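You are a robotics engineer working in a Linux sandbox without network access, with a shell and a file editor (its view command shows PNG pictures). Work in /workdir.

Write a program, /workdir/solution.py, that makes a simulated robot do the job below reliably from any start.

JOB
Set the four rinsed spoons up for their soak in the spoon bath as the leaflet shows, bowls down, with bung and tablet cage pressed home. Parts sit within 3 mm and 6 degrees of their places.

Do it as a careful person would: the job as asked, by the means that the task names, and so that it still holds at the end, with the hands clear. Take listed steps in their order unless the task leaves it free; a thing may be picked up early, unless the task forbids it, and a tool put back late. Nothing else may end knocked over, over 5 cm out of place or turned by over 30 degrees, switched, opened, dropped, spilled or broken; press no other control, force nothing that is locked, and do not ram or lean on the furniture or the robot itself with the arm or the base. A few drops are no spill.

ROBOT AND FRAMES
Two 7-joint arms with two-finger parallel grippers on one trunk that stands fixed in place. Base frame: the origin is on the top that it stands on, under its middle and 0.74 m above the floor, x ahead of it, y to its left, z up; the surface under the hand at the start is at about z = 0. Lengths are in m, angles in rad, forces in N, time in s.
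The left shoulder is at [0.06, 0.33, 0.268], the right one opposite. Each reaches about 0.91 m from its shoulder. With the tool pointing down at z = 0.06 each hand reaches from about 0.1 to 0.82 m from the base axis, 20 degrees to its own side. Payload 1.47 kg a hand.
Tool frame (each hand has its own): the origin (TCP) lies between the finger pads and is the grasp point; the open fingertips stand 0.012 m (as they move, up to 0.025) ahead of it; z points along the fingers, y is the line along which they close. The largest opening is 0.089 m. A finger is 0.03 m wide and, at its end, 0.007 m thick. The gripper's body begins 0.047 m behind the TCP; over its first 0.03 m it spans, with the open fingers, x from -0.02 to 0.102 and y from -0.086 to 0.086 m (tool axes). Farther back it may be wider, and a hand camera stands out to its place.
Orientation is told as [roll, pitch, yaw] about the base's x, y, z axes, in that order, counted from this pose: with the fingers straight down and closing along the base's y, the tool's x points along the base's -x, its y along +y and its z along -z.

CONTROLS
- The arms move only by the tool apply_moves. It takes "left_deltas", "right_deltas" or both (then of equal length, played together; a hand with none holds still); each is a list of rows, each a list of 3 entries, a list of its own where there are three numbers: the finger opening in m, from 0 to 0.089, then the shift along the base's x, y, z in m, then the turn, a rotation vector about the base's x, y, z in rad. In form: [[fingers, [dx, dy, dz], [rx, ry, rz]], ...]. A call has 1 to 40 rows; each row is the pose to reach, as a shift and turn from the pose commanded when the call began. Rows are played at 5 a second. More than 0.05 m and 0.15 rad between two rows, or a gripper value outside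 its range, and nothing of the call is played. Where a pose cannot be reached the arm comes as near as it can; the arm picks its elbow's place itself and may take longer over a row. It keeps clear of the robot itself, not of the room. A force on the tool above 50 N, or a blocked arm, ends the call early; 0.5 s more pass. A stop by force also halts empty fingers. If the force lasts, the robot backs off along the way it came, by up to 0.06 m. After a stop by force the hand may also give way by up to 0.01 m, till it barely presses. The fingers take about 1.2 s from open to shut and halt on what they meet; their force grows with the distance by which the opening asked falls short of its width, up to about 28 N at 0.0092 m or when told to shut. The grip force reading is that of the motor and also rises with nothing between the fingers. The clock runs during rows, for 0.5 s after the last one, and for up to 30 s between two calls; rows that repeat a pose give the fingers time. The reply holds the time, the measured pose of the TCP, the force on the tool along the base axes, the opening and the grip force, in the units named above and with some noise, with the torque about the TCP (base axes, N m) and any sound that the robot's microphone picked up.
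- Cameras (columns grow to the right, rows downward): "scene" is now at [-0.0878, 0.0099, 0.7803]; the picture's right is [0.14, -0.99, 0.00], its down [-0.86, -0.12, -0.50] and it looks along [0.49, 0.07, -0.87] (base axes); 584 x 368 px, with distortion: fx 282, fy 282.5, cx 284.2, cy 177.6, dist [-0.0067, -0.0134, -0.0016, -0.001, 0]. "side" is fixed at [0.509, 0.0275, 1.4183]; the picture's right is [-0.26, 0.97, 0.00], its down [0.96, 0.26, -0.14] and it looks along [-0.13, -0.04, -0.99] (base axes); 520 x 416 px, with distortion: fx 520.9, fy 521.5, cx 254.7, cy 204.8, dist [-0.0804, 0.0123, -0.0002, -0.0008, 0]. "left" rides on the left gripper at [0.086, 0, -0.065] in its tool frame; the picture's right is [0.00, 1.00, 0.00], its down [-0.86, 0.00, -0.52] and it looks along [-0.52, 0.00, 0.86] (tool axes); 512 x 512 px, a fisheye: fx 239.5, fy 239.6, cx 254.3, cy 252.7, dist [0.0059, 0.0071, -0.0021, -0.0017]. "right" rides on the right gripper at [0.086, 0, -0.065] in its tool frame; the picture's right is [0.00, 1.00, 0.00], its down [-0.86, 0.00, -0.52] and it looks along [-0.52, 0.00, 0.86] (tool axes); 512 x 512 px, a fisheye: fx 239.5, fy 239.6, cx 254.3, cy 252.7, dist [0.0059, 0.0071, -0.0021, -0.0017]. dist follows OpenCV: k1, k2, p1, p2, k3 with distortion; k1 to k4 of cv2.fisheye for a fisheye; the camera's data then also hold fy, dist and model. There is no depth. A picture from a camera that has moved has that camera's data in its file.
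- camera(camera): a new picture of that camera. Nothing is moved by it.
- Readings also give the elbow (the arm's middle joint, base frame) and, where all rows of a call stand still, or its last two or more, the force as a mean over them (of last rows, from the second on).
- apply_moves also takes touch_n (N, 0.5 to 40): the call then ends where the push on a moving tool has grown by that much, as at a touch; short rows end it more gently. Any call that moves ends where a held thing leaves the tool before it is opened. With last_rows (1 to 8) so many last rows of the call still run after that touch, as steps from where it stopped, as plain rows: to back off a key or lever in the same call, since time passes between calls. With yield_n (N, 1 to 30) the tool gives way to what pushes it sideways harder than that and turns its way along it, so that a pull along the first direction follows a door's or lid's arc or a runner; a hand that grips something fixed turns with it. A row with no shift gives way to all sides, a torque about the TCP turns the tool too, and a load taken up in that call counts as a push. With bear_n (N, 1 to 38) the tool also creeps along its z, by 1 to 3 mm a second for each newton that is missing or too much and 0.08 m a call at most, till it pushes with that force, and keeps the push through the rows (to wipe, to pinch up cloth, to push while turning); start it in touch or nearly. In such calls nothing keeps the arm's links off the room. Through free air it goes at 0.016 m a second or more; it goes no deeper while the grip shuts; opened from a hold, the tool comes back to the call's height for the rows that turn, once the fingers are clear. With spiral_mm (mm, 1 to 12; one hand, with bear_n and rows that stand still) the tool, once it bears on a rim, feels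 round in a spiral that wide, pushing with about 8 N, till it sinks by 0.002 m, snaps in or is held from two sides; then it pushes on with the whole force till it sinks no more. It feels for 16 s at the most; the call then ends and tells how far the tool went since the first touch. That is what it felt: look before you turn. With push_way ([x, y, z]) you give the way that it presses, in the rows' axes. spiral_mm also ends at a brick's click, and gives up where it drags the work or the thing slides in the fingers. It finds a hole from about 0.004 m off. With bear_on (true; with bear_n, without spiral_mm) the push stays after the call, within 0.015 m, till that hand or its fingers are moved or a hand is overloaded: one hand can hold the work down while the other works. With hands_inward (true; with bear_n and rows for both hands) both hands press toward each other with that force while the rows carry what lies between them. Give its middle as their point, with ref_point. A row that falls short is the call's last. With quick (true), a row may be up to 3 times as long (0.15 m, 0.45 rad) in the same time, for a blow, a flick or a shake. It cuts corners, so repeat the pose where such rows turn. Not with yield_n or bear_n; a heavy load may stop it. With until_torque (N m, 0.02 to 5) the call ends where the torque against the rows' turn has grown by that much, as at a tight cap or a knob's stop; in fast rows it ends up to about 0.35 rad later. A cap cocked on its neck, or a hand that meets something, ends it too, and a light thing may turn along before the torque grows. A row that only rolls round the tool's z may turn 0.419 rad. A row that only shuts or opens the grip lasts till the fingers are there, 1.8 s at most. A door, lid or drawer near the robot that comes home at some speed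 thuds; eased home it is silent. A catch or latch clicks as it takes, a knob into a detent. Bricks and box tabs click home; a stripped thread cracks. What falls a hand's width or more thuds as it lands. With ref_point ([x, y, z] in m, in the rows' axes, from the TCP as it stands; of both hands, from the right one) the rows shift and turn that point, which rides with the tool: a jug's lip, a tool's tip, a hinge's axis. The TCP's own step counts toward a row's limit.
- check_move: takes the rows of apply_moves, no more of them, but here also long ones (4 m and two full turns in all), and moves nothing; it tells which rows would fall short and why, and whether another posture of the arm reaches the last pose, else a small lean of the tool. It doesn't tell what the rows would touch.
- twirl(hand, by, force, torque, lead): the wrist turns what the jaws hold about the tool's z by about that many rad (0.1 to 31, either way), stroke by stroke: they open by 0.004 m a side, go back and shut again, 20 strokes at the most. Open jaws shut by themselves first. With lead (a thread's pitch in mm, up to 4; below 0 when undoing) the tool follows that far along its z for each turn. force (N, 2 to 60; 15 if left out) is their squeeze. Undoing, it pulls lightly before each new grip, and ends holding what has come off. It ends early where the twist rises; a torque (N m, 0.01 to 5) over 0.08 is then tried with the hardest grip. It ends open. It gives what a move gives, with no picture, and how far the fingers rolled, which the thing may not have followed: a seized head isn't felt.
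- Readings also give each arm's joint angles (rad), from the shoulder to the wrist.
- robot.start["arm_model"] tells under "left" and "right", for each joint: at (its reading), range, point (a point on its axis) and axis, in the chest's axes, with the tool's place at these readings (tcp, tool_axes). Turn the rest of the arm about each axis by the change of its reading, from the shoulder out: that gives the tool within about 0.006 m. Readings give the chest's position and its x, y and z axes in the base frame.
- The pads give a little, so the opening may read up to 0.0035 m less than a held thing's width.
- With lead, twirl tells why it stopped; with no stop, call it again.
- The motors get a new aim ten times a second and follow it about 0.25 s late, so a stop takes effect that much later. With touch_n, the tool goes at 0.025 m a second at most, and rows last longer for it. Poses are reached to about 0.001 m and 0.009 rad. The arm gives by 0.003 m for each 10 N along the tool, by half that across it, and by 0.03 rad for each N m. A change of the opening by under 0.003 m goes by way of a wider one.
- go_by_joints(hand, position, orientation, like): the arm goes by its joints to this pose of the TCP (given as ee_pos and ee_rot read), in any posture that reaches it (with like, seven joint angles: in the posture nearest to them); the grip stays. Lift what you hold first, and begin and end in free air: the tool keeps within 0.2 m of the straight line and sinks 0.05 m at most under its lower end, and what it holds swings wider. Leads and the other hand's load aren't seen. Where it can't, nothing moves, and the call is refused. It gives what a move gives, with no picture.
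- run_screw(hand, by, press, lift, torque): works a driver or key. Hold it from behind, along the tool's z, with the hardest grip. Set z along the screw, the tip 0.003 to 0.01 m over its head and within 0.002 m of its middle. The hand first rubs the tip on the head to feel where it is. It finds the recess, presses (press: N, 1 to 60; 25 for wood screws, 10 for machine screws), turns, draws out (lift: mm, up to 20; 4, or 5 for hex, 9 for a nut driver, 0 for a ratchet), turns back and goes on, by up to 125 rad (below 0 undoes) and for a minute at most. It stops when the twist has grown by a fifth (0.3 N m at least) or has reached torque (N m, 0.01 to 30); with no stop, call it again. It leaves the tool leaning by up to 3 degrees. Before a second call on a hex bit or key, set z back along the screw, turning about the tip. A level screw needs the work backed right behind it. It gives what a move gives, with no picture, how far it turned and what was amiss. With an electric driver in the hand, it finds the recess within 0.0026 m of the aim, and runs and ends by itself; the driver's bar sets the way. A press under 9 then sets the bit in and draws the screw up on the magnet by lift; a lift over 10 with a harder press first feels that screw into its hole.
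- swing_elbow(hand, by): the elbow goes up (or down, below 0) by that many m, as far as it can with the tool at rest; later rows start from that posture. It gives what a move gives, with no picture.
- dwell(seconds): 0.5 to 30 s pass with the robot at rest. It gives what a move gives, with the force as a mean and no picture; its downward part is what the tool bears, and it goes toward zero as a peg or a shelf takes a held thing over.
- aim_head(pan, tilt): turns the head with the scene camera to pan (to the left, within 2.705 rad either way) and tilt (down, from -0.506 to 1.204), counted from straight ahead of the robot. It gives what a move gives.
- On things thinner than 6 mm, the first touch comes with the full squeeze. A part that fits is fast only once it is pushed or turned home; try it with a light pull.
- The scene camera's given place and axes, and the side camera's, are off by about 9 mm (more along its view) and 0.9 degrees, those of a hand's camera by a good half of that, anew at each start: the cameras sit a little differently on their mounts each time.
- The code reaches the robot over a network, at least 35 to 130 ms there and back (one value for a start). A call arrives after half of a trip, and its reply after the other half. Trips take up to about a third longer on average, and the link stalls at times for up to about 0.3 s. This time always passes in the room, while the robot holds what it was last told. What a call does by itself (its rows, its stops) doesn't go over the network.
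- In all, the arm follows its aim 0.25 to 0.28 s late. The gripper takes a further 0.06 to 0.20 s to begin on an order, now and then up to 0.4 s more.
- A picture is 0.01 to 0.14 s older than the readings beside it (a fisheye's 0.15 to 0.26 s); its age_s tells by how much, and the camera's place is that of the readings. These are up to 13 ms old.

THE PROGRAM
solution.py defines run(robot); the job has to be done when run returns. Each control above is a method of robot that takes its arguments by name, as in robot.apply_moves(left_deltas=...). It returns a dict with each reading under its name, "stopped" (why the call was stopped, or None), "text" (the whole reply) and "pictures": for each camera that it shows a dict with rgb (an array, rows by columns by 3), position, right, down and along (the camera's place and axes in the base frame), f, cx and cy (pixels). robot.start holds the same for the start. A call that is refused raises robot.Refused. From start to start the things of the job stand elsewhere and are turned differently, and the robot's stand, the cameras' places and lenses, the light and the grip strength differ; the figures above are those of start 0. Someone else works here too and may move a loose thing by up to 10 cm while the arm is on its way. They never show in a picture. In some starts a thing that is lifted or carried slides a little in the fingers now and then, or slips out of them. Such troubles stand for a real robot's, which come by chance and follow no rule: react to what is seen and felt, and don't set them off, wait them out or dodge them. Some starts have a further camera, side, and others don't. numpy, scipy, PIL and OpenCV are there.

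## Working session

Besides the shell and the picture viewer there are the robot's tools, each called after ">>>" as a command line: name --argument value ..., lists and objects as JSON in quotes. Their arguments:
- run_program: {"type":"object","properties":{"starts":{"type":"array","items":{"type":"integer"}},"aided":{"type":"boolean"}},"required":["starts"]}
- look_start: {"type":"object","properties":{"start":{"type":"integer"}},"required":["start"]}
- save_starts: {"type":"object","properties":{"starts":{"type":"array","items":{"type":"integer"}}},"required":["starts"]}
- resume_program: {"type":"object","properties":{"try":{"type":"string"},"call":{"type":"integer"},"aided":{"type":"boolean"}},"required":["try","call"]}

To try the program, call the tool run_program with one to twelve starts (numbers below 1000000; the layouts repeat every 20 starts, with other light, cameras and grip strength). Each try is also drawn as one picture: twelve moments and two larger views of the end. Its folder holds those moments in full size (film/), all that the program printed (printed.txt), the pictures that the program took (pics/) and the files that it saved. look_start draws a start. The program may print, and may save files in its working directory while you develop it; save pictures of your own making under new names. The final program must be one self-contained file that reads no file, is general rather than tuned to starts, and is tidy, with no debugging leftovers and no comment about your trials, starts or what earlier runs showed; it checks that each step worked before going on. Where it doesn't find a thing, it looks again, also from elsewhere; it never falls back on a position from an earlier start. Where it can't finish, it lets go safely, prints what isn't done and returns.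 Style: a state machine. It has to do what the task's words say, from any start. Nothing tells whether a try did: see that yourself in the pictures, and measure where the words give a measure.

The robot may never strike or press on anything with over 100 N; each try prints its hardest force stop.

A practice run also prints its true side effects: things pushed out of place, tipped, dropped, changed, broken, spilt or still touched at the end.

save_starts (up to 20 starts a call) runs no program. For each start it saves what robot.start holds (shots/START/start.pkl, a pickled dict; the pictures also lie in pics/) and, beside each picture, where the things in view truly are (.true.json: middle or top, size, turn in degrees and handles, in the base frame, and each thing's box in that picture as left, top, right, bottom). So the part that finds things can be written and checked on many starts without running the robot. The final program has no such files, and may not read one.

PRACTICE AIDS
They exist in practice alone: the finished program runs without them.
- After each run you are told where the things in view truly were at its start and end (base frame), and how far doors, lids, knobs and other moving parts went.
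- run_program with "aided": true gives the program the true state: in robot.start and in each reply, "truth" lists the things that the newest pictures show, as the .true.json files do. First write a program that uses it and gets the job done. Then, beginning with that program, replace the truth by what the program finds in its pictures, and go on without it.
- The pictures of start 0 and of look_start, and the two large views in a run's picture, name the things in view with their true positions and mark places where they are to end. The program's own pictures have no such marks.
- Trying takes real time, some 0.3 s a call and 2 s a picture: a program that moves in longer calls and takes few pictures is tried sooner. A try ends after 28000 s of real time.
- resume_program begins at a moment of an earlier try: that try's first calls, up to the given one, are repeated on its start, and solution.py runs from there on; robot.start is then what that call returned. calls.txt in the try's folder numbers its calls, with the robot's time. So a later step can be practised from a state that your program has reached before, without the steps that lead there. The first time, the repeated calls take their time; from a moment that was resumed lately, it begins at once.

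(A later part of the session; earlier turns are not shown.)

```bash
cd /workdir && cat src/c_search.py src/d_arm.py
```

```text
# ---------------------------------------------------------------- finding things

CELL = 2.5 * MM


def some(items, count):
    """At most that many of the items, evenly spread."""
    return items[np.linspace(0, len(items) - 1, min(count, len(items))).astype(int)]


def tone(colours):
    """Log brightness and two hues from a view's colours."""
    light = np.maximum(colours[..., :1], 0.02)
    return np.concatenate([np.log(light + 0.03), colours[..., 1:] / (light + 0.15)], -1)


def likeness(tones, colour):
    """1 where the tones lie between the colour's two limits, falling to 0 outside."""
    low, high = np.array(colour, np.float32)
    outside = np.maximum(low - tones, 0) + np.maximum(tones - high, 0)
    return np.exp(-np.sum((outside / np.array([0.3, 0.1, 0.1], np.float32)) ** 2, -1))


class Overhead:
    """A view redrawn as if its camera looked straight down."""
    HALF, FOCUS = 260, 190

    def __init__(self, view):
        self.eye = view.camera.pos
        u, v = np.mgrid[-self.HALF:self.HALF, -self.HALF:self.HALF][::-1] / self.FOCUS
        pixels = view.pixels(self.eye + np.dstack([u, v, -np.ones_like(u)]))
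        self.tones = tone(view.colours(pixels))
        self.valid = cv2.erode(view.sees(pixels).astype(np.float32), np.ones((3, 3)))
        self.trust = self.valid / (1 + (u ** 2 + v ** 2) ** 3).astype(np.float32)

    def features(self, blur):
        """Edge direction (as a doubled angle), tones and ones, all weighted by trust."""
        gx, gy = (cv2.Sobel(self.tones, -1, *order, scale=1 / 8) for order in ((1, 0), (0, 1)))
        xx, xy, yy = (np.sum(a * b, 2) for a, b in ((gx, gx), (gx, gy), (gy, gy)))
        edges = cv2.GaussianBlur(np.dstack([xx - yy, 2 * xy]) / (xx + yy + 0.025 ** 2)[..., None], (0, 0), blur)
        return np.dstack([edges, self.tones, np.ones_like(xx)]) * self.trust[..., None]

    def onto(self, image, corner, size, height):
        """The image laid on a level grid at that height."""
        scale = self.FOCUS / (self.eye[2] - height)
        warp = np.c_[np.eye(2) * CELL * scale, self.HALF + (corner - self.eye[:2]) * scale]
        return cv2.warpAffine(image, warp, size, flags=cv2.INTER_LINEAR | cv2.WARP_INVERSE_MAP)


class Chart:
    """What several views agree on, level by level, over a rectangle of the table."""
    LEVEL, BORDER = 4 * MM, 66

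    def __init__(self, views, low, high, blur=0.7):
        self.low = np.array(low[:2], float)
        self.size = ((np.array(high[:2]) - self.low) / CELL).astype(int) + 1
        self.layers = [(sheet, sheet.features(blur)) for sheet in map(Overhead, views)]
        self.levels = {}

    def level(self, index):
        if index not in self.levels:
            total = sum(sheet.onto(image, self.low - self.BORDER * CELL, (self.size + 2 * self.BORDER).tolist(), index * self.LEVEL)
                        for sheet, image in self.layers)
            count = total[..., 5:]
            self.levels[index] = (total[..., :2] / (count + 0.15 * len(self.layers) ** 0.5)).transpose(2, 0, 1).copy(), \
                total[..., 2:5] / (count + 1e-3)
        return self.levels[index]

    def search(self, shape, colour, attitudes, yaws, count):
        """The best places, apart from each other, for the shape in any of the attitudes and yaws."""
        best, choice = np.zeros(self.size[::-1], np.float32), np.zeros(self.size[::-1], int)
        poses, alike = [], {}
        for attitude in attitudes:
            eye = (~attitude)([1e-3, 2e-3, 10])
            index = shape.outline(eye)
            index = index[np.hypot(*(shape.tangents[index] @ attitude.axes.T)[:, :2].T) > 0.7]
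            lengthwise = np.abs(shape.tangents[index, 0]) > 0.95
            index = np.r_[some(index[lengthwise], 28), some(index[~lengthwise], 16)]
            skin = shape.skin[~shape.hides(eye, shape.skin)][:12 if colour else 0]
            for yaw in yaws:
                pose = Pose(axes=turn(yaw * Z)) * attitude
                doubled = 2 * bearing(pose.axes @ shape.tangents[index].T)
                score = np.zeros_like(best)
                for (level, window), angle in zip(self.windows(pose(shape.points[index])), doubled):
                    for layer, weight in zip(self.level(level)[0], (np.cos(angle), np.sin(angle))):
                        cv2.scaleAdd(layer[window], -weight / len(index), score, score)
                if colour:
                    match = np.zeros_like(best)
                    for level, window in self.windows(pose(skin)):
                        if level not in alike:
                            alike[level] = likeness(self.level(level)[1], colour)
                        match += alike[level][window]
                    score *= 0.2 + 0.8 * match / len(skin)
                choice[score > best] = len(poses)
                np.maximum(best, score, out=best)
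                poses.append(pose)
        rows, cols = np.nonzero((best == cv2.dilate(best, np.ones((7, 7)))) & (best > 0))
        return [(poses[choice[rows[i], cols[i]]] + [*(self.low + CELL * np.array([cols[i], rows[i]])), 0], best[rows[i], cols[i]])
                for i in np.argsort(-best[rows, cols])[:count]]

    def windows(self, points):
        for col, row, level in (points / [CELL, CELL, self.LEVEL] + [self.BORDER, self.BORDER, 0]).round().astype(int):
            yield level, np.s_[row:row + self.size[1], col:col + self.size[0]]


def find_bath(views, low, high, rough=False):
    """The bath's pose, up to a quarter turn, and its score; rough allows for an uncorrected mount."""
    places = Chart(views, low, high, blur=2).search(BATH, None, [Pose()], np.radians(np.arange(0, 90, 2)), 2)
    spread = [0.01, 0.01, 0.01, 0.01, 0.01, 0.05] if rough else [0.01, 0.01, 0.001, 0.001, 0.001, 0.05]
    fits = [fit(BATH, pose.nudged([0, 0, 0, 0, 0, yaw]), views, spread, (8, 5, 3, 2)) for pose, _ in places for yaw in (0, np.pi / 2)]
    return max(fits, key=lambda found: found[1], default=(None, 0.0))


def nearest_turn(pose, like):
    """The quarter turn of the pose that is nearest to the other."""
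    return pose.nudged([0, 0, 0, 0, 0, np.round(pose.offset(like)[5] / (np.pi / 2)) * np.pi / 2])


def calibrate(views, guess):
    """Corrects the mount that the views share from the empty bath; returns the bath's pose and score."""
    mount, corners = views[0].mount, np.array([[-105, -105, 52], [105, -105, 52], [105, 105, 52], [-105, 105, 52]]) * MM
    sightings = [(view, *find_bath([view], guess.pos - 0.06, guess.pos + 0.06, rough=True)) for view in views]
    sightings = [(view.nominal, ~view.camera * nearest_turn(pose, guess)) for view, pose, score in sightings if score > 0.5]
    if len(sightings) < 3:
        return guess, 0.0

    def misfit(steps):
        places = [(camera.nudged(steps[:6]) * seen)(corners) for camera, seen in sightings]
        return np.r_[np.ravel(places - (guess + steps[6:9]).nudged([0, 0, 0, 0, 0, steps[9]])(corners)) / (2 * MM),
                     steps[:6] / 0.01, (guess.pos[2] + steps[8]) / MM]

    guess = Pose(guess.pos, turn(bearing(guess.axes[:, 0]) * Z))
    steps = least_squares(misfit, np.zeros(10), loss="soft_l1", x_scale=0.01).x
    mount[:] = steps[:6]

    def drain_light(pose):
        spots = [(view, view.pixels(pose([[*DRAIN, 8]] * np.array(MM)))) for view in views]
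        return np.median([view.colours(spot[None])[0, 0, 0] for view, spot in spots if view.sees(spot)[0]] or [9])

    pose = min(((guess + steps[6:9]).nudged([0, 0, 0, 0, 0, steps[9] + n * np.pi / 2]) for n in range(4)), key=drain_light)
    pose, marks = fit(FLOOR_MARKS, pose + -pose.pos[2] * Z, views, [0.01, 0.01, 2e-4, 2e-4, 2e-4, 0.1], (8, 6, 4, 3), mount=mount)
    pose, rim = fit(BATH, pose, views, [0.01, 0.01, 0.002, 0.002, 0.002, 0.1], (4, 3, 2, 1.5, 1.5), mount=mount)
    return pose, min(marks, rim)


def relief(views):
    """Points on whatever stands on the table, by stereo between level views a few centimetres apart."""
    first, *others = sheets = [Overhead(view) for view in views]
    images = [s.tones - cv2.GaussianBlur(s.tones, (0, 0), 4) for s in sheets]
    size, top = first.valid.shape, first.eye[2]
    nearness = np.arange(1 / (top + 0.03), 1 / 0.09, 0.09)
    heights = top - 1 / nearness
    costs = np.zeros((len(heights), *size), np.float16)
    for cost, height in zip(costs, heights):
        errors = []
        for sheet, image in zip(others, images[1:]):
            scale = (top - height) / (sheet.eye[2] - height)
            warp = np.c_[np.eye(2) * scale, first.HALF * (1 - scale) + (first.eye - sheet.eye)[:2] * first.FOCUS / (sheet.eye[2] - height)]
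            moved, valid = (cv2.warpAffine(a, warp, size, flags=cv2.INTER_LINEAR | cv2.WARP_INVERSE_MAP) for a in (image, sheet.valid))
            gap, power = (cv2.blur(cv2.transform(a, np.ones((1, 3))), (7, 7)) for a in ((moved - images[0]) ** 2, moved ** 2 + images[0] ** 2))
            errors.append(np.where(valid > 0.99, (gap + 0.0005) / (power + 0.0005), 1))
        cost[:] = np.mean(errors, 0)
    slope = np.hypot(*(cv2.Sobel(first.tones[..., 0], -1, *order, scale=1 / 8) for order in ((1, 0), (0, 1))))
    rows, cols = np.nonzero((slope > 0.03) & (first.valid > 0))
    costs = costs[:, rows, cols]
    best = costs[1:-1].argmin(0) + 1
    below, least, above = (costs[best + step, np.arange(len(best))].astype(float) for step in (-1, 0, 1))
    rival = np.where(np.abs(np.arange(len(heights))[:, None] - best) > 3, costs, 1).min(0)
    index = best + np.clip((below - above) / (2 * np.maximum(below - 2 * least + above, 1e-4)), -0.5, 0.5)
    rays = np.c_[(cols - first.HALF) / first.FOCUS, (rows - first.HALF) / first.FOCUS, -np.ones(len(rows))]
    points = first.eye + rays / np.interp(index, np.arange(len(heights)), nearness)[:, None]
    points = points[(least < 0.2) & (rival > 2 * least + 0.1) & (points[:, 2] > 8 * MM)]
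    return points[cKDTree(points).query_ball_point(points, 8 * MM, return_length=True) > 12]


def confirmed(clouds):
    """The stereo points that a second cloud bears out, and the others that lie in a large patch."""
    points = np.concatenate(clouds)
    twice = np.sum([cKDTree(cloud).query(points, distance_upper_bound=12 * MM)[0] < 1 for cloud in clouds], 0) > 1
    patch = np.concatenate([cKDTree(cloud).query_ball_point(cloud, 0.03, return_length=True) for cloud in clouds])
    return points[twice], points[~twice & (patch * (1 - points[:, 2] / 0.35) ** 2 > 60)]


# ---------------------------------------------------------------- the arms

WIDE, HIGH = 0.089, 0.28
OPEN_AIR, WALL = 0.48, 0.71  # how far ahead a swing may begin or end, and how far ahead any of the hand may go


def tool_yaw(axes):
    return np.arctan2(-axes[0, 1], axes[1, 1])


def backed(tool, height):
    """The tool drawn back along its fingers, or nearly, until it is that high."""
    way = -tool.axes[:, 2] * [1, 1, 0] / max(-tool.axes[2, 2], 0.8) + Z
    rise = max(height - tool.pos[2], 0)
    return tool + (way * min(rise, 0.12) + Z * max(rise - 0.12, 0))


class Arm:
    """One arm: its readings, its kinematics and its ways to move."""

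    def __init__(self, robot, side):
        self.robot, self.side = robot, side
        self.model = {key: np.array(value) for key, value in robot.start["arm_model"][side].items()}
        self.chest = Pose(robot.start["chest position"], np.transpose(robot.start["chest axes"]))
        self.shoulder = self.chest(self.model["point"][0])
        self.outward = np.sign(self.shoulder[1])
        self.mount, self.bias = np.zeros(6), np.zeros(3)
        self.grip = WIDE
        self.take(robot.start)

    def take(self, reply, aim=None):
        """Notes the readings, and the commanded pose, round which the tool wanders by a millimetre."""
        self.reply = reply
        angles = Rotation.from_euler("xyz", reply[self.side + "_ee_rot"])
        self.tool = Pose(reply[self.side + "_ee_pos"] - self.bias, angles.as_matrix() @ TOOL_DOWN)
        self.aim = aim or self.tool
        self.width = reply[self.side + "_grip_width"]
        self.joints = np.array(reply[self.side + "_joint angles"])
        self.force = np.array(reply.get(self.side + "_mean force", reply[self.side + "_ft_force"]))
        return reply

    def forward(self, joints):
        """The tool's pose at these joint angles, and its Jacobian."""
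        link, points, axes = self.chest, [], []
        for point, axis, angle in zip(self.model["point"], self.model["axis"], joints - self.model["at"]):
            points.append(link(point))
            axes.append(link.axes @ axis)
            step = turn(axis * angle)
            link = link * Pose(point - step @ point, step)
        tool = link * Pose(self.model["tcp"], self.model["tool_axes"].T)
        return tool, np.vstack([np.cross(axes, tool.pos - points).T, np.transpose(axes)])

    def facing(self, pos):
        """The tool's yaw at which the camera points away from the shoulder."""
        return bearing(pos - self.shoulder) + np.pi

    def twist(self, tool):
        return wrap(tool_yaw(tool.axes) - self.facing(tool.pos))

    def posture(self, goal):
        """How strained the arm is at the goal (infinite if out of reach), and its joint angles there."""
        mirror = -self.model["axis"][0][2]
        low, high = self.model["range"].T + np.array([[0.1], [-0.1]])
        best = (np.inf, None)
        for swivel in (0.0, -0.7, 0.7):
            q = np.array([-mirror * bearing(goal.pos - self.shoulder) - swivel, -0.3, swivel, 2.2, swivel / 2, 1.2, mirror * self.twist(goal)])
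            for _ in range(30):
                tool, jacobian = self.forward(q)
                error = np.r_[goal.pos - tool.pos, cv2.Rodrigues(goal.axes @ tool.axes.T)[0].ravel()]
                weight = np.array([0, 0, 1, 0, 1, 0, 0]) + 400.0 * ((q < low) | (q > high))
                wish = np.where(weight > 1, np.clip(q, low, high), 0) - q
                step = np.linalg.solve(1e6 * jacobian.T @ jacobian + np.diag(weight + 2), 1e6 * jacobian.T @ error + weight * wish)
                q = q + step * min(1.0, 0.4 / np.abs(step).max())
                if np.abs(step).max() < 0.004:
                    break
            if np.linalg.norm(error) < 0.002 and np.maximum(low - q, q - high).max() < 0.06:
                strain = q[2] ** 2 + q[4] ** 2 + 4 * np.maximum([abs(q[6]) - 2.5, 0.9 - q[3], q[3] / 2 - 1.4, -1.1 - q[1], -q[5]], 0).sum()
                best = min(best, (strain, q), key=lambda option: option[0])
                if strain < 0.3:
                    break
        return best

    def path(self, start, goal, step):
        """Poses on a straight line, turning the way round that the wrist can go."""
        spin = self.twist(goal) - self.twist(start) + wrap(self.facing(goal.pos) - self.facing(start.pos))
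        spin = wrap(spin) if abs(wrap(spin)) < 0.4 else spin
        spin *= np.linalg.norm(start.offset(goal)[3:]) > 0.4
        lean = turn_vector(turn(-spin * Z) @ goal.axes @ start.axes.T)
        count = int(max(np.linalg.norm(goal.pos - start.pos) / step, (abs(spin) + np.linalg.norm(lean)) / 0.12)) + 1
        return [Pose(start.pos + k * (goal.pos - start.pos), turn(k * spin * Z) @ turn(k * lean) @ start.axes)
                for k in np.arange(1, count + 1) / count]

    def rows(self, poses):
        return {self.side + "_deltas": [[float(self.grip), (pose.pos - self.aim.pos).tolist(),
                                         turn_vector(pose.axes @ self.aim.axes.T).tolist()] for pose in poses]}

    def play(self, poses, **options):
        start, goal = self.aim, poses[-1]
        reply = self.take(self.robot.apply_moves(**self.rows(poses), **options))
        way = goal.pos - start.pos
        if "row's line" in str(reply["stopped"]):
            goal = Pose(start.pos + unit(way) * (unit(way) @ (self.tool.pos - start.pos)), self.tool.axes)
        elif reply["stopped"] or "out of reach" in reply["text"] or not self.at(goal, 10 * MM, 0.08):
            return reply
        lag = goal.offset(self.tool)
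        excess = max(0, 1 - 1.5 * MM / (np.linalg.norm(lag[:3]) + 1e-9))
        self.aim = goal.nudged((0.2 * (np.linalg.norm(way) > 5 * MM) + 0.5 * excess) * lag)
        return reply

    def can_reach(self, goal):
        """Whether the robot itself leaves room for the tool at the goal."""
        text = self.robot.check_move(**self.rows([goal]))["text"]
        return "fall short" not in text or "another posture" in text

    def can_follow(self, stops):
        """Whether the arm can go straight from stop to stop, from its present posture."""
        poses = [pose for a, b in zip([self.aim, *stops], stops) for pose in self.path(a, b, 0.04)]
        return "fall short" not in self.robot.check_move(**self.rows(some(np.array(poses), 40)))["text"]

    def at(self, goal, shift=3 * MM, angle=0.03):
        offset = self.tool.offset(goal)
        return np.linalg.norm(offset[:3]) < shift and np.linalg.norm(offset[3:]) < angle

    def move(self, goal, step=0.03, rest=0, **options):
        """Goes straight to the goal; returns whether it got there unstopped."""
        while True:
            poses = self.path(self.aim, goal, step) + [goal] * rest
            if self.play(poses[:24], **options)["stopped"]:
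                return False
            if len(poses) <= 24:
                return self.at(goal, 8 * MM, 0.06)
            if not self.at(poses[23], 8 * MM, 0.06):
                return False

    def fingers(self, opening):
        self.grip = opening
        self.play([self.aim])

    def swing(self, goal):
        """Goes by the joints through free air, well away from the wall; returns whether it got there."""
        start, end = (pose + min(0, OPEN_AIR - pose.pos[0]) * X for pose in (self.aim, goal))
        _, joints = self.posture(end)
        if joints is None:
            return False
        if not self.at(start, 0.02, 0.1):
            self.move(start)
        try:
            self.take(self.robot.go_by_joints(hand=self.side, position=(end.pos + self.bias).tolist(), like=joints.tolist(),
                                              orientation=Rotation.from_matrix(end.axes @ TOOL_DOWN).as_euler("xyz").tolist()))
        except self.robot.Refused:
            return False
        return self.at(goal, 8 * MM, 0.06) or self.at(end, 8 * MM, 0.06) and self.move(goal)

    def follow(self, stops, step=0.04):
        """Goes straight from stop to stop if the joints allow it; returns whether it got there."""
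        return self.can_follow(stops) and all(self.at(stop) or self.move(stop, step) for stop in stops)

    def rise(self):
        """Draws back to above everything on the table."""
        return self.tool.pos[2] > HIGH - 0.03 or self.move(backed(self.aim, HIGH))

    def straighten(self):
        """Points the tool down again, high over the arm's own half of the table."""
        place = np.array([0.38, 0.24 * self.outward, 0.34])
        goal = Pose(place, tool_axes(self.facing(place)))
        return self.follow([goal]) or self.swing(goal)

    def park(self, aside=0.0):
        rest = Pose([0.30, 0.50 * self.outward, 0.36], tool_axes(1.9 * self.outward))
        if not self.at(rest, 0.02, 0.2):
            if aside:
                self.move(self.aim + aside * self.outward * Y)
            self.rise()
            if not self.swing(rest) and self.straighten():
                self.swing(rest)

    def look(self):
        self.take(self.robot.dwell(seconds=0.5), self.aim)
        picture = self.robot.camera(camera=self.side)["pictures"][self.side]
        return View(picture, self.tool + self.bias, self.width, self.mount).mapped(Pose(-self.bias))

    def viewpoint(self, eye, twist, pitch):
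        axes = tool_axes(self.facing(eye) + twist * self.outward, pitch)
        return Pose(eye - axes @ CAMERA_PLACE, axes)
```

```bash
cd /workdir && cat src/e_parts.py src/f_plan.py
```

```text
# ---------------------------------------------------------------- the parts

WHITE, BLACK = [(0.1, -0.04, -0.08), (1, 0.04, 0.08)], [(-3, -0.05, -0.05), (-0.7, 0.05, 0.06)]
GREEN, BLUE = [(-0.8, -0.8, -0.2), (0.1, -0.4, 0.05)], [(-1.5, -0.1, 0.2), (-0.2, 0.05, 0.9)]
BROWN, RED = [(-3, 0, -0.1), (-0.7, 0.15, 0.03)], [(-1, 0.6, -0.7), (0, 1.3, -0.3)]
STEEL = [(-0.6, -0.04, -0.05), (1, 0.04, 0.06)]
# How far a fit may move a part that stands level, and one that lies anyhow.
LEVEL, LOOSE = [4 * MM, 4 * MM, 0.7 * MM, 0.003, 0.003, 0.03], [4 * MM, 4 * MM, 4 * MM, 0.1, 0.06, 0.06]


@dataclass(eq=False)
class Part:
    """One thing to set into the bath. Sizes are in mm, in its own frame: x along it, z up from its foot."""
    name: str
    shape: Shape
    colour: list
    seat: tuple  # x, y, z and yaw in the bath's frame
    rests: tuple  # heights at which it stands level: on the table, and in its rack or the bath
    holds: list  # x, fingertip height and width of each place to grip it when upright
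    typical: float  # what a good sighting scores
    pinches: tuple = (0,)  # x of each place to grip it when it has fallen over
    snaps: bool = False
    pose: Pose = None
    origin: Pose = None
    level: bool = True
    gripped: bool = False
    seated: bool = False
    tries: int = 0
    misses: int = 0
    failed: list = field(default_factory=list)  # grasps that did not come off
    doubts: list = field(default_factory=list)  # poses at which it proved not to lie

    @property
    def round(self):
        return self.shape in (BUNG, TABLET, CAGE)

    @property
    def spans_bath(self):
        return not self.round and self.shape is not SPOON

    @property
    def hover(self):
        """A height of its foot at which it is still clear of its seat."""
        return 0.03 if self.round else 0.058

    def seats(self, bath):
        """All its poses in the bath that look like the leaflet."""
        count = 1 if self.shape is SPOON else 16 if self.shape in (BUNG, TABLET) else 2
        return [bath * Pose(np.array(self.seat[:3]) * MM, turn((self.seat[3] + n * 2 * np.pi / count) * Z)) for n in range(count)]

    def nearest_seat(self, bath):
        return min(self.seats(bath), key=lambda seat: np.linalg.norm(seat.offset(self.pose)[3:]))

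    def trust(self, pose):
        """Falls with each time that it was not found to lie like this."""
        return 0.8 ** sum(np.linalg.norm(pose(self.shape.middle) - doubt(self.shape.middle)) < 12 * MM
                          and pose.axes[:, 2] @ doubt.axes[:, 2] > 0.9 for doubt in self.doubts)

    def settled(self, pose, level=False):
        """The pose kept out of the table and made exactly level if it nearly is, and whether it is."""
        height = min(self.rests, key=lambda rest: abs(rest * MM - pose.pos[2])) * MM
        if level or abs(pose.pos[2] - height) < 3 * MM and pose.axes[2, 2] > 0.99 and (self.round or abs(pose.axes[2, 0]) < 0.03):
            return Pose([*pose.pos[:2], height], turn(bearing(pose.axes[:, 0]) * Z)), True
        return pose + max(0, -pose(self.shape.points)[:, 2].min()) * Z, False

    def lies(self):
        """The ways it may lie, in groups: attitudes, yaws, whether it is level then, and how likely that is."""
        yaws = np.radians(np.arange(0, 360, 20 if self.round else 2.5))
        yield [Pose(height * MM * Z) for height in self.rests], yaws[:1 if self.round else 72 if self.spans_bath else 144], True, 1.0
        if not self.origin:
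            return
        if self.round:
            rolls = {BUNG: (35, 75, 119, 150, 180), TABLET: (30, 60, 90), CAGE: (30, 60, 90, 135, 180)}[self.shape]
            ends = [(height, height) for height in (0, 6, 14, 24, 36)]
        else:
            rolls = (0, 50, 90, 130, 180) if self.spans_bath else (0, 60, -60, 180)
            ends = list(itertools.product((0, 13, 26, 39, 52), repeat=2))
        for roll in rolls:
            poses = [Pose(axes=turn((a - b) / 190 * Y) @ turn(np.radians(roll) * X)) for a, b in ends]
            rolled = self.shape.points @ turn(np.radians(roll) * X)[2]
            yield [pose + ((a + b) / 2 * MM - rolled.min()) * Z for pose, (a, b) in zip(poses, ends)], yaws, False, 0.9 if roll in (0, 90, 119, 180) else 0.75


def list_parts():
    """The parts in the leaflet's order."""
    combs = [("blue comb", 12.4, BLUE, 33, 0.15), ("white comb", 22.7, WHITE, -67, 0.13)]
    spoons = [("white spoon", WHITE, -70.5), ("first brown spoon", BROWN, -23.5), ("second brown spoon", BROWN, 23.5), ("red spoon", RED, 70.5)]
    return [Part("bung", BUNG, BLACK, (*DRAIN, 7, 0), (0, 6), [(x, 9, 15.7) for x in (0, -7, 7)] + [(0, 10.5, 15.7)], 0.28, snaps=True),
            Part("tablet", TABLET, WHITE, (*RING, 6, 0), (0, 6), [(x, 5, 22.6) for x in (0, -7, 7)], 0.38),
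            Part("tablet cage", CAGE, GREEN, (*RING, 6, 0), (0, 6), [(x, 4, 36.5) for x in (0, -7, 7)] + [(0, 10.5, 36.5)], 0.5, snaps=True),
            *(Part(name, comb(gap), colour, (0, y, 6, 0), (0, 4), [(x, 12, 4.7) for x in (0, -20, 20, -40, 40, -55, 55)], typical, (0, -47, 47, -90, 90, -101, 101))
              for name, gap, colour, y, typical in combs),
            *(Part(name, SPOON, colour, (x, -1.4, 25, np.pi / 2), (0, 23), [(12.5, -0.4, 9.1)], 0.26, (12, -10, -28, 30, -65, 75))
              for name, colour, x in spoons),
            Part("weight bar", BAR, STEEL, (0, -17, 31, 0), (0, 4), [(0, 14, 8.1), (-47, 2, 8.1), (47, 2, 8.1)], 0.17, (0, -38, 38, -55, 55, -80, 80))]


def turned_to_slots(pose, views):
    """The cage's pose turned to match its slots, and how clearly they show."""
    grid = np.array([[[x, y, 17] for x in np.arange(-3, 4) * 3.25] for y in range(-6, 7, 3)]) * MM
    poses = [pose.nudged([0, 0, 0, 0, 0, yaw]) for yaw in np.radians(np.arange(0, 180, 1.5))]
    points = np.array([p(grid) for p in poses]).reshape(-1, 7, 3)
    stripes = np.array([1, -2, 2, -2, 2, -2, 1]) / 6
    contrasts = [(tone(view.colours(view.pixels(points)))[..., 0] @ stripes).reshape(len(poses), -1).mean(1)
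                 for view in views if view.shows(pose(grid[2])).all()] or [np.zeros(len(poses))]
    best = np.argmax(np.sum(contrasts, 0))
    return poses[best], np.mean(contrasts, 0)[best]


def refine(part, pose, views, spread, screens=(), reaches=(7, 4, 2.5, 1.5)):
    """Fits the part to the nearest views; returns its pose and a score that also counts the cage's slots."""
    views = sorted(views, key=lambda view: np.linalg.norm(view.camera.pos - pose.pos))[:6]
    pose, score = fit(part.shape, pose, views, spread, reaches, screens)
    if part.shape is CAGE and pose.axes[2, 2] > 0.97:
        pose, clarity = turned_to_slots(pose, views)
        score *= np.clip(clarity / 0.08, 0.2, 1)
    return pose, score


@dataclass
class Sighting:
    pose: Pose
    level: bool
    promise: float  # what colour and likelihood make of the fit's score
    quality: float = 0.0  # near 1 for a true one


def held_pose(part, held, views):
    """Where the part sits in the tool's frame, now that it may have slid in the fingers."""
    views, ends = [view.mapped(~view.tool) for view in views], part.shape.across(held.axes[1])
    guesses = [(0, 0, 1.0)] + [(x, 0, 0.8) for x in range(-14, 15, 2) if x] + [(0, z, 0.65 if part.spans_bath else 0.8) for z in range(2, 11, 2)]
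    if not part.round:
        guesses += [(x, z, 0.6) for x in range(-10, 11, 2) for z in (4, 7) if x]
    found = []
    for x, z, chance in guesses:
        pose, score = fit(ends, held + [x * MM, 0, z * MM], views, [7e-4, 7e-4 if part.round else 2e-4, 4e-4, 1e-3, 7e-3, 1e-3], (3, 2, 2))
        found.append((score * chance, pose))
    _, pose = max(found, key=lambda guess: guess[0])
    return pose if part.round else fit(part.shape, pose, views, [1e-5, 7e-4, 1e-5, 1e-3, 1e-4, 5e-3], (3, 2))[0]


# ---------------------------------------------------------------- planning

MEETING = np.array([0.36, 0.0, 0.33])
STANDBY, ASIDE = 0.11, 0.14  # how far back from its grasp a hand waits, and how far aside it makes way
DETOUR = 7  # what it costs to set a part down on the way and grip it anew
PITCHES = (0, 0.2, -0.2, 0.4, -0.38, -0.55, 0.6, 0.9)


def posts(points):
    """The highest point over each small patch of the table, with a post of points under it."""
    points = points[np.argsort(-points[:, 2])]
    tops = points[np.unique((points[:, :2] / (4 * MM)).round(), axis=0, return_index=True)[1]]
    return np.concatenate([tops[tops[:, 2] > drop] - drop * Z for drop in np.arange(0, 0.5, 0.02)])


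def fixed_posts(arms):
    """Points on the head's mast, on the columns that carry the arms and along the wall."""
    circle = np.array([heading(angle) for angle in np.arange(0, 2 * np.pi, 0.15)])
    rings = [0.058 * circle + 0.45 * Z, 0.035 * circle + [0.043, 0, 0.45]]
    rings += [radius * circle + [*arm.shoulder[:2], top] for arm in arms for radius, top in ((0.062, 0.33), (0.071, 0.015))]
    return posts(np.concatenate([*rings, [[WALL, y, 0.45] for y in np.arange(-0.7, 0.7, 0.015)]]))


def gripper_prisms(opening):
    """The fingers, palm, camera and wrist, and the way they came: (x from, x to, half width, front, margin) in the tool's frame."""
    fingers = [(-0.015, 0.015, opening / 2 + out * MM, tip_reach(opening) - up * MM, 0)
               for up, out in ((0, 8), (15, 11), (35, 17), (45, 33), (56, 44))]
    body = [(-0.02, 0.02, 0.057, -0.047, 4 * MM), (0, 0.11, 0.02, -0.047, 4 * MM), (-0.048, 0.048, 0.057, -0.077, 6 * MM)]
    return np.array(fingers + body, np.float32)


def gripper_points(opening):
    """Points on the gripper, in the tool's frame."""
    return np.array([point for low, high, half, front, _ in gripper_prisms(opening) for point in
                     itertools.product(np.linspace(low, high, 7), np.linspace(-half, half, 7), front - np.arange(0, 0.07, 0.015))])


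def clearance(tool, opening, obstacles):
    """The gap between the gripper and the nearest obstacle point, below 0 where they overlap."""
    x, y, z = (~tool)(obstacles).astype(np.float32).T
    near = (np.abs(x - 0.03) < 0.12) & (np.abs(y) < 0.125) & (z < 0.065)
    x, y, z = x[near], np.abs(y[near]), z[near]
    return min(np.max([low - x, x - high, y - half, z - front], 0).min(initial=0.04) - margin
               for low, high, half, front, margin in gripper_prisms(opening))


def lowest(tool, opening):
    """The height of the gripper's lowest corner."""
    low, high, half, front, margin = gripper_prisms(opening).T
    x, y, z = tool.axes[2]
    return tool.pos[2] + np.min(np.minimum(x * low, x * high) - abs(y) * half + z * front - margin)


def crowding(gap):
    """What it costs to work with so small a gap."""
    return 3 * max(0, 1 - gap / (7 * MM)) ** 2 + max(0, 1 - gap / (20 * MM))


def cheapest(options, *extras, limit=25):
    """Yields the (cost, item) options, the cheapest first; each extra cost of an item is worked out only when needed."""
    queue = [(cost, number, 0, item) for number, (cost, item) in enumerate(options)]
    heapq.heapify(queue)
    while queue and queue[0][0] < limit:
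        cost, number, stage, item = heapq.heappop(queue)
        if stage == len(extras):
            yield cost, item
        else:
            heapq.heappush(queue, (cost + extras[stage](item), number, stage + 1, item))


def first(options, count):
    return itertools.islice(options, count)


def around(points, centre, radius=0.28):
    return points[np.linalg.norm(points[:, :2] - centre[:2], axis=1) < radius]


@dataclass(eq=False)
class Grasp:
    hold: Pose  # the tool in the part's frame
    width: float
    opening: float
    cost: float
    upright: bool = True
    arm: Arm = None
    sure: bool = True  # whether the fingers shut on the width expected


def upright_grasps(part, first_yaw, turns=24):
    """The grasps from above in which the part can go into the bath."""
    yaws = first_yaw + np.arange(turns) * 2 * np.pi / turns if part.round else [0, np.pi]
    for (x, tips, width), yaw, pitch, gap in itertools.product(part.holds, yaws, PITCHES, (9, 5)):
        axes = tool_axes(yaw, pitch)
        raised = 0 if part.shape is SPOON else max(0, 15 * abs(np.sin(pitch)) + 1.5 - tips)
        tip = x * (heading(yaw) if part.round else X) + (tips + raised) * Z
        cost = 3 * abs(pitch) + 0.2 * abs(x) if part.round else 5 * abs(pitch) + 0.012 * abs(x - part.holds[0][0])
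        cost += 0.3 * raised + 0.1 * (9 - gap) + 0.2 * abs(tips - part.holds[0][1])
        yield Grasp(Pose(tip * MM, axes).back(tip_reach(width * MM)), width * MM, (width + 2 * gap) * MM, cost)


def pinch_grasps(part, floor):
    """Grasps from above on a part that lies anyhow, to set it down the right way up or to hand it over."""
    axis, points = part.pose.axes[:, 2 if part.round else 0], part.pose(part.shape.cloud)
    floor = max(floor - MM, points[:, 2].min() - 3 * MM)
    yaws = bearing(axis) + np.arange(0, 6.2, np.pi / 8 if abs(axis[2]) > 0.95 else np.pi)
    for x, yaw in itertools.product(part.pinches, yaws):
        frame = Pose(part.pose(part.shape.middle + x * MM * X), turn(yaw * Z))
        section = (~frame)(points)
        section = section[np.abs(section[:, 0]) < 13 * MM]
        sides = [section[side * section[:, 1] > (side * section[:, 1]).max() - MM].mean(0) for side in (1, -1)]
        width = np.ptp(section[:, 1])
        contact = frame(np.mean(sides, 0) * [part.round, 1, 1] - abs(sides[0][2] - sides[1][2]) / 2 * Z)
        ways = list(itertools.product(PITCHES, (0, -7 * MM, 7 * MM), [8 * MM]))
        if part.snaps and axis[2] < -0.95:
            ways.append((0, 0, contact[2] - points[:, 2].max() + 7 * MM))
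        for (pitch, shift, depth), gap in itertools.product(ways, (9 * MM, 4 * MM)):
            tool = Pose(contact, tool_axes(yaw, pitch)).nudged([shift, 0, depth - tip_reach(width), 0, 0, 0])
            raised = max(0, floor - lowest(tool, width))
            if raised * np.cos(pitch) < 6.2 * MM:
                cost = DETOUR + abs(pitch) + 0.1 * (9 + (raised + 2 * abs(shift) - gap) / MM) + 0.015 * abs(x)
                yield Grasp(~part.pose * (tool + raised * Z), width, width + 2 * gap, cost, upright=False)


def followed(grasp, part, pose, floor):
    """The grasp carried over to a newly measured pose of the part."""
    if grasp.upright:
        return replace(grasp, hold=Pose(axes=pose.axes.T @ part.pose.axes) * grasp.hold) if part.round else grasp
    tool = part.pose * grasp.hold + (pose(part.shape.middle) - part.pose(part.shape.middle))
    return min((replace(other, arm=grasp.arm) for other in pinch_grasps(replace(part, pose=pose), floor)), default=grasp, key=lambda other:
               unlikeness(tool, pose * other.hold) + 30 * abs(other.opening - other.width - grasp.opening + grasp.width))


def unlikeness(pose, other):
    return np.linalg.norm(pose.offset(other) * [30, 30, 30, 1, 1, 1])


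def squared(held, width):
    """The held pose of a long part, with its flanks turned flat against the pads."""
    axis = max([*held.axes.T, *-held.axes.T], key=lambda axis: axis[1])
    pivot = Pose((tip_reach(width) - 4 * MM) * Z)
    return pivot * Pose(axes=turn(np.cross(axis, Y))) * ~pivot * held if axis[1] > 0.94 else held


def resting_pitch(part, held):
    """The tool's pitch at which the held part is most nearly upright or level, and what the table leaves wanting."""
    axis = held.axes[:, 2] if part.round else np.cross(Y, held.axes[:, 0]) * np.sign(held.axes[0, 0])
    beyond = wrap(np.arctan2(axis[0], -axis[2]) - 0.3)
    if part.shape is TABLET:
        beyond = wrap(2 * beyond) / 2
    return 0.3 + np.clip(beyond, -0.75, 0.75), max(0, abs(beyond) - 0.75)


def takings(part, giving):
    """The upright grasps that another hand has room for beside this one, the cheapest first."""
    giver, closing = giving.hold(gripper_points(giving.opening)), giving.hold.axes[:, 1]
    helps = resting_pitch(part, ~giving.hold)[1] > 0.7 if part.round else np.abs(closing).max() > 0.94
    options = [(grasp.cost, grasp) for grasp in upright_grasps(part, bearing(closing), 2)] if helps else []
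    return cheapest(options, lambda grasp: crowding(clearance(grasp.hold, grasp.opening, giver) / 2 - MM), limit=DETOUR)


def meetings(part, giving, taking, obstacles):
    """Poses of the part in the air at which two arms can both grip it, the easiest first."""
    options, grasps = [], (giving, taking)
    offered = np.r_[part.shape.points, giving.hold(gripper_points(giving.width))]
    for yaw, pitch, roll in itertools.product(np.arange(12) * np.pi / 6, (0, 0.6, -0.6), np.arange(12) * np.pi / 6):
        pose = Pose(axes=turn(yaw * Z) @ turn(pitch * Y) @ turn(roll * X))
        pose += MEETING - pose((giving.hold.pos + taking.hold.pos) / 2)
        options.append((sum(2 + (pose * grasp.hold).axes[:, 2] @ [-0.4, 1.5 * grasp.arm.outward, 0.8] for grasp in grasps), pose))

    def risk(pose):
        way = [(pose * taking.hold).back(STANDBY) + aside * taking.arm.outward * Y for aside in np.linspace(0, ASIDE, 5)]
        return crowding(min(*(clearance(tool, taking.opening, pose(offered)) for tool in way),
                            *(clearance(pose * grasp.hold, WIDE, obstacles) for grasp in grasps)) - 0.012)

    return cheapest(options, risk, lambda pose: sum(grasp.arm.posture(pose * grasp.hold)[0] for grasp in grasps), limit=9)


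def routes(arm, goal, obstacles, load):
    """Lists of stops that lead the tool and the points of its load over the obstacles, the best first."""
    obstacles = np.where(obstacles[:, 2:] > 0.08, obstacles * [1, 1, 1.35], obstacles)
    tree, start, options = cKDTree(obstacles), arm.aim, []
    open_place = np.array([max(0.34, min(start.pos[0], goal.pos[0])), (start.pos[1] + goal.pos[1]) / 2])
    for extra, detour in itertools.product((0, 0.04, 0.08, 0.12, 0.16, 0.2, 0.24, -0.09), (False, True)):
        height = min(max(min(start.pos[2], 0.22), goal.pos[2]) + extra, 0.36)
        stops = [backed(start, height), backed(goal, height)]
        if detour:
            stops[1:1] = [Pose([*open_place, max(height, stop.pos[2])], stop.axes) for stop in stops]
        options.append((3 * abs(extra) + 0.3 * detour, stops))

    def risk(stops):
        poses = [pose for a, b in zip(stops, stops[1:]) for pose in arm.path(a, b, 0.025)]
        costs = [crowding(min(clearance(pose, arm.width, obstacles), tree.query(pose(load), distance_upper_bound=0.04)[0].min()) - 6 * MM)
                 for pose in poses]
        return 0.5 * np.max(costs) + 2 * np.mean(costs)

    best = None
    for cost, stops in cheapest(options, risk, limit=np.inf):
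        best = cost if best is None else best
        if cost < best + 3:
            yield [*stops, goal]
```

```bash
cd /workdir && cat src/g_table.py src/dbg.py
```

```text
# ---------------------------------------------------------------- the table

TABLE = np.array([0.02, -0.56]), np.array([0.74, 0.56])
MIDDLE = np.array([0.36, 0.0, 0.0])
RELEASE_GAP, LOW = 9 * MM, 0.068


class Table:
    """What is known about the bath, the parts and whatever else stands about."""

    def __init__(self, arms):
        self.parts, self.bath, self.overview = list_parts(), None, []
        self.clutter, self.fixtures = np.zeros((0, 3)), fixed_posts(arms)

    def waiting(self):
        return [part for part in self.parts if not part.seated]

    def others(self, part):
        return [other for other in self.parts if other.pose and other is not part]

    def in_bath(self, pose):
        return np.abs((~self.bath)(pose.pos)[:2]).max() < 0.11

    def floor(self, pose):
        return FLOOR * self.in_bath(pose)

    def obstacles(self, part):
        """Points on everything but the part and what it is to cover."""
        others = [other.pose(other.shape.cloud) for other in self.others(part) if not (other.seated and other.seat == part.seat)]
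        return np.concatenate([self.clutter, self.fixtures, self.bath(BATH.points), self.bath(GUIDES), *others])

    def screens(self, part):
        """The other parts in the bath, which may hide something."""
        return [(other.shape, other.pose) for other in self.others(part) if self.in_bath(other.pose)]

    def explained(self, points):
        """Which points lie over the bath, a part or the rack round it."""
        ours = np.abs((~self.bath)(points)[:, :2]).max(1) < 0.13
        for part in self.others(None):
            ours |= cKDTree(part.pose(part.shape.skin)[:, :2]).query(points[:, :2])[0] < (12 if part.round else 27) * MM
        return ours

    def note_clutter(self, clouds):
        sure, unsure = confirmed(clouds)
        self.clutter = posts(np.r_[sure[~self.explained(sure) | (sure[:, 2] > LOW)], unsure[~self.explained(unsure)]])

    def note(self, part, sighting):
        """Notes where a part lies; the first time, it leaves the clutter and tells where its rack is."""
        part.pose, part.level = part.settled(sighting.pose, sighting.level)
        if not part.origin:
            part.origin = part.pose
            self.clutter = self.clutter[~self.explained(self.clutter) | (self.clutter[:, 2] > LOW)]
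            if part.pose.pos[2] > MM and not part.round:
                self.fixtures = np.r_[self.fixtures, posts(part.pose(SPOON_RAILS if part.shape is SPOON else COMB_RAILS))]

    def chance(self, part, pose):
        """How well it goes with the bath and the other parts that the part should lie like this."""
        points = (~self.bath * pose)(part.shape.points)
        outset = np.abs(points[points[:, 2] < 0.042, :2]).max(1) - HALF_BATH
        if (outset < -4 * MM).any() and ((outset > 8 * MM).any() or not part.origin):
            return 0.0
        shares = [np.mean(other.shape.tree.query((~other.pose * pose)(part.shape.skin), distance_upper_bound=4 * MM)[0] < 1)
                  for other in self.others(part)]
        return np.clip(1.3 - 2 * sum(shares), 0, 1)

    def support(self, part, pose, others):
        """How well the pose goes with resting on the table, in the bath, or on one of the other points."""
        points, along = pose(part.shape.cloud), part.shape.cloud[:, 0]
        heights = points[:, 2] - FLOOR * (np.abs((~self.bath)(points)[:, :2]).max(1) < HALF_BATH)
        gaps = np.minimum(heights, others.query(points, distance_upper_bound=0.02)[0] - 3 * MM)
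        misfit = max(gaps[along < 25 * MM].min(), gaps[along > -25 * MM].min(), -heights.min())
        return np.interp(misfit, [1.5 * MM, 5 * MM], [1, 0.6])

    def familiar(self, part, pose):
        """How well the pose fits something else that was there from the beginning."""
        if not part.origin or any(np.linalg.norm((other.origin(part.shape.middle) - pose(part.shape.middle))[:2]) < 12 * MM
                                  for other in self.parts if other.origin and other.shape is part.shape):
            return 0.0
        views = sorted(self.overview, key=lambda view: np.linalg.norm(view.camera.pos - pose.pos))[:4]
        return fit(part.shape, pose, views, [MM, MM, MM, 0.005, 0.005, 0.005], (2, 1.5))[1]

    def judged(self, part, sightings, views):
        """The sightings fitted to the views and rated, the best first."""
        rated, others = [], cKDTree(self.obstacles(part))
        for sighting in sightings:
            spread = [4 * MM, 4 * MM, 2 * MM, *LEVEL[3:]] if sighting.level else LOOSE
            pose, score = refine(part, sighting.pose, views, spread, self.screens(part), (4, 3, 2, 1.5))
            score -= max(0, self.familiar(part, pose) - 0.25 * score)
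            score *= self.chance(part, pose) * (self.support(part, pose, others) * part.trust(pose) if part.origin else 1)
            rated.append(replace(sighting, pose=pose, quality=score * sighting.promise))
        return sorted(rated, key=lambda sighting: -sighting.quality)

    def sightings(self, part, chart, views):
        """Places in the chart where the part may lie, the best first."""
        found = []
        for attitudes, yaws, level, likelihood in part.lies():
            places = (place for place in chart.search(part.shape, part.colour, attitudes, yaws, 40) if self.chance(part, place[0]) > 0.3)
            found += [Sighting(pose, level, agreement * likelihood / part.typical) for pose, agreement in first(places, 6)]
        return self.judged(part, found, views)

    def track_bath(self, views, screens):
        """Brings the pose of the bath and of what is in it up to date; returns whether it was seen."""
        spread = [5 * MM, 5 * MM, 0.7 * MM, 0.001, 0.001, 0.03]
        pose, score = fit(MARKED_BATH, self.bath, views, spread, (7, 4, 2.5, 1.5), screens)
        if score < 0.45:
            pose, _ = find_bath(views[-1:], self.bath.pos - 0.14, self.bath.pos + 0.14)
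            pose, score = fit(MARKED_BATH, nearest_turn(pose or self.bath, self.bath), views[-1:], spread, (4, 2.5, 1.5))
        if score < 0.4:
            return False
        for part in self.parts:
            if part.seated:
                part.pose = pose * ~self.bath * part.pose
        self.bath = pose
        return True

    def check(self, part, views):
        """Notes by sight whether the part sits where it should."""
        seat = part.nearest_seat(self.bath)
        part.pose, score = refine(part, seat, views, LEVEL, self.screens(part))
        offset = seat.offset(part.pose)
        part.level = True
        part.seated = part.snaps or (score > 0.2 and np.linalg.norm(offset[:3]) < 2.5 * MM and (part.round or abs(offset[5]) < 0.08))

    def seats(self, part, grasp):
        """The part's seats that suit the grasp, with what each costs, the cheapest first."""
        arm, hold, obstacles = grasp.arm, grasp.hold, around(self.obstacles(part), self.bath.pos)
        options = [(0.05 * abs(arm.twist(seat * hold) - arm.twist(arm.tool)), seat)
                   for seat in part.seats(self.bath) if lowest(seat * hold, grasp.width) > FLOOR]
        return cheapest(options, lambda seat: crowding(clearance(seat * hold, grasp.width + RELEASE_GAP, obstacles) + 2 * MM),
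                        lambda seat: arm.posture(seat * hold)[0], limit=DETOUR * max(2, part.tries / 2))

    def seating_cost(self, part, grasp):
        return next(self.seats(part, grasp), [DETOUR * max(2, part.tries / 2)])[0] / 2

    def grasps(self, part, arms):
        """The grasps on the part with what each costs, counting what has to follow, the cheapest first."""
        pose, floor, obstacles = part.pose, self.floor(part.pose), around(self.obstacles(part), part.pose.pos)
        grasps = [] if part.round and part.level else list(pinch_grasps(part, floor))
        if part.level or not part.round:
            column = min(arms, key=lambda arm: np.linalg.norm(arm.shoulder - pose.pos)).shoulder
            grasps += [grasp for grasp in upright_grasps(part, bearing((~pose)(column))) if (pose * grasp.hold).axes[2, 2] < -0.55
                       and lowest(pose * grasp.hold, grasp.opening) > floor - 1.5 * MM]

        def effort(grasp):
            tool = pose * grasp.hold
            repeats = sum(0.3 + 2 * np.exp(-4 * unlikeness(tool, old) ** 2) for arm, old in part.failed if arm is grasp.arm)
            return repeats + 3 * max(0, -grasp.arm.outward * tool.pos[1]) + 20 * tool.axes[2, 1] ** 2

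        def sequel(grasp):
            if grasp.upright:
                return self.seating_cost(part, grasp)
            unturned = 6 * resting_pitch(part, ~grasp.hold)[1] if part.round else DETOUR
            return min(unturned, next(takings(part, grasp), [np.inf])[0])

        return cheapest([(grasp.cost, replace(grasp, arm=arm)) for grasp in grasps for arm in arms], effort,
                        lambda grasp: crowding(clearance(pose * grasp.hold, grasp.opening, obstacles)),
                        lambda grasp: max(grasp.arm.posture((pose * grasp.hold).back(back))[0] for back in (0, STANDBY)), sequel, limit=35)

    def free_places(self, part, grasp, held):
        """Poses of the tool at which the held part comes to rest on the open table, the best first."""
        arm, obstacles, options = grasp.arm, self.obstacles(part), []
        points, tree, (pitch, _) = held(part.shape.points), cKDTree(obstacles[:, :2]), resting_pitch(part, held)
        grid = np.array(list(itertools.product(np.arange(0.18, 0.58, 0.02), np.arange(-0.39, 0.4, 0.03), [0])))
        grid = grid[np.abs((~self.bath)(grid)[:, :2]).max(1) > 0.13]
        for yaw in np.arange(12) * np.pi / 6:
            tool = Pose(axes=tool_axes(yaw, pitch))
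            tool += -min(tool(points)[:, 2].min(), lowest(tool, grasp.width) - MM) * Z
            room = tree.query((grid[:, None] + tool(some(points, 30)))[..., :2], distance_upper_bound=0.08)[0].min(1)
            options += [(2 * crowding(gap / 4) + 3 * np.linalg.norm(place - MIDDLE) + 0.2 * abs(arm.twist(tool + place)), tool + place)
                        for place, gap in zip(grid, room) if gap > 0.012]
        return cheapest(options, lambda tool: crowding(clearance(tool, grasp.opening, around(obstacles, tool.pos))),
                        lambda tool: arm.posture(tool)[0])


import json, time as _time, traceback, pickle, random as _random
LOG = []
TAG = ['']
JOB = []
DROP = {}
def _j(v):
    if isinstance(v, Pose): return dict(pos=v.pos.tolist(), axes=v.axes.tolist())
    if isinstance(v, np.ndarray): return v.tolist()
    if isinstance(v, (np.floating, np.integer, np.bool_)): return v.item()
    if isinstance(v, (list, tuple)): return [_j(u) for u in v]
    if isinstance(v, dict): return {k: _j(u) for k, u in v.items()}
    if isinstance(v, (str, int, float, bool)) or v is None: return v
    return getattr(v, 'name', getattr(v, 'side', None))
def note(tag, **k): LOG.append(dict(tag=tag, **_j(k)))
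class Spy:
    def __init__(self, robot): self.r, self.start, self.Refused, self.n, self.pic = robot, robot.start, robot.Refused, 0, 0
    def __getattr__(self, name):
        def call(**k):
            self.n += 1; job = JOB[0]; drop = False
            if name == 'apply_moves' and job.held is not None and TAG[0] == 'carry' and job.part.name in DROP and job.arm.side + '_deltas' in k:
                key = job.arm.side + '_deltas'; rows = k[key]; n = DROP[job.part.name]
                if n < len(rows):
                    rows = (rows + rows[-1:])[:n + 2]; drop = True; del DROP[job.part.name]
                    k[key] = [[job.arm.width + 0.01 if i >= n else r[0], r[1], r[2]] for i, r in enumerate(rows)]
                else: DROP[job.part.name] -= len(rows)
            try: r = getattr(self.r, name)(**k)
            except self.Refused as e:
                note('refused', call=name, n=self.n, why=str(e)[:200]); raise
            if drop:
                self.n += 1; r = self.r.apply_moves(**{key: [[0, [0, 0, 0], [0, 0, 0]]]}); r['stopped'] = 'INJECTED drop'
            if name == 'camera':
                self.pic += 1; a = [a for a in job.arms if a.side == k['camera']][0]
                note(TAG[0], pic=self.pic, n=self.n, side=a.side, pos=a.tool.pos + a.bias, axes=a.tool.axes, w=a.width, truth=r.get('truth', []), mount=a.mount, bias=a.bias)
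            elif name == 'check_move': note('check', n=self.n, text=r['text'])
            elif name != 'dwell':
                s = k.get('hand') or ('left' if 'left_deltas' in k else 'right')
                note('call', call=name, n=self.n, side=s, t=r['time'], pos=r[s + '_ee_pos'], rot=r[s + '_ee_rot'], w=r[s + '_grip_width'], F=r[s + '_ft_force'], T=r[s + '_torque'], aim=[a for a in job.arms if a.side == s][0].aim, last=(k.get(s + '_deltas') or [None])[-1], q=r[s + '_joint angles'], stop=r['stopped'], heard=r.get('heard'), goal=k.get('position'), gori=k.get('orientation'),
                     opt={a: b for a, b in k.items() if a in ('touch_n', 'bear_n', 'spiral_mm')}, text=[l for l in r['text'].split('\n') if not l.startswith(('left_', 'right_', 'chest', 'head', 'time', 'truth', 'stopped', 'heard')) and 'joints allow' not in l])
            return r
        return call
def _state(name):
    f = getattr(Job, name)
    def g(self):
        TAG[0] = name; t = _time.process_time(); T = self.table
        note('state', state=name, name=self.part and self.part.name, n=self.arms[0].robot.n, pose=self.part and self.part.pose, level=self.part and self.part.level, bath=T.bath, held=self.held, seat=self.seat,
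             **(dict(poses={p.name: p.pose for p in T.parts}, seated=[p.name for p in T.parts if p.seated]) if name in ('find', 'inspect', 'reach') else {}))
        try: r = f(self)
        except GiveUp as e:
            note('giveup', why=str(e))
            if not SKIP or self.held or name == 'survey': raise
            print('skip', e); self.part.seated = self.part.snaps = True; self.part.pose = Pose([2, 2, 0]); r = self.choose
        note('cpu', state=name, s=_time.process_time() - t)
        if name == 'survey' and len(T.clutter):
            note('parts', poses={p.name: p.pose for p in T.parts}, mounts={a.side: a.mount for a in self.arms}, bias={a.side: a.bias for a in self.arms}, bath=T.bath); np.savez('clutter.npz', clutter=T.clutter.astype(np.float32), fixtures=T.fixtures.astype(np.float32))
        if name == 'choose' and r == self.reach and self.part.name == UNTIL: return self.finish
        if name == 'release': json.dump(LOG, open('log.json', 'w'))
        return r
    g.__name__ = name; setattr(Job, name, g)
for _n in 'survey choose find reach grip withdraw offer take_over carry align feel insert missed release inspect put_back dropped stop finish'.split(): _state(_n)
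def _spy(owner, name, show):
    f = getattr(owner, name) if owner else globals()[name]
    def g(*a, **k):
        r = f(*a, **k); note(name, **show(a, r)); return r
    setattr(owner, name, g) if owner else globals().__setitem__(name, g)
_spy(Job, 'plan', lambda a, r: dict(side=r.arm.side, tool=a[0].part.pose * r.hold, hold=r.hold, opening=r.opening, upright=r.upright, width=r.width, gap=clearance(a[0].part.pose * r.hold, r.opening, a[0].table.obstacles(a[0].part))))
_spy(Table, 'track_bath', lambda a, r: dict(ok=r, bath=a[0].bath))
_spy(None, 'held_pose', lambda a, r: dict(held=a[1], best=r))
_spy(Table, 'judged', lambda a, r: dict(name=a[1].name, found=[(s.quality, s.pose, s.level, s.promise) for s in r[:5]], views=len(a[3])))
_refine = refine
def refine(*a, **k):
    r = _refine(*a, **k)
    if TAG[0] not in ('survey', 'find'): note('refine', name=a[0].name, was=a[1], pose=r[0], score=r[1])
    return r
def run(robot):
    job = Job(Spy(robot)); JOB.append(job)
    rnd = _random.Random(str(robot.start['left_joint angles']) + str(robot.start['pictures']['left']['cx']) + str(SEED))
    for p in rnd.sample([p for p in job.table.parts if any(w in p.name for w in INJECT)], COUNT): DROP[p.name] = rnd.randint(2, 16)
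    try: job.run()
    except Exception: print(traceback.format_exc()[-900:])
    finally: json.dump(LOG, open('log.json', 'w'))
INJECT, COUNT, SEED, SKIP, UNTIL = [], 0, 0, False, None
```

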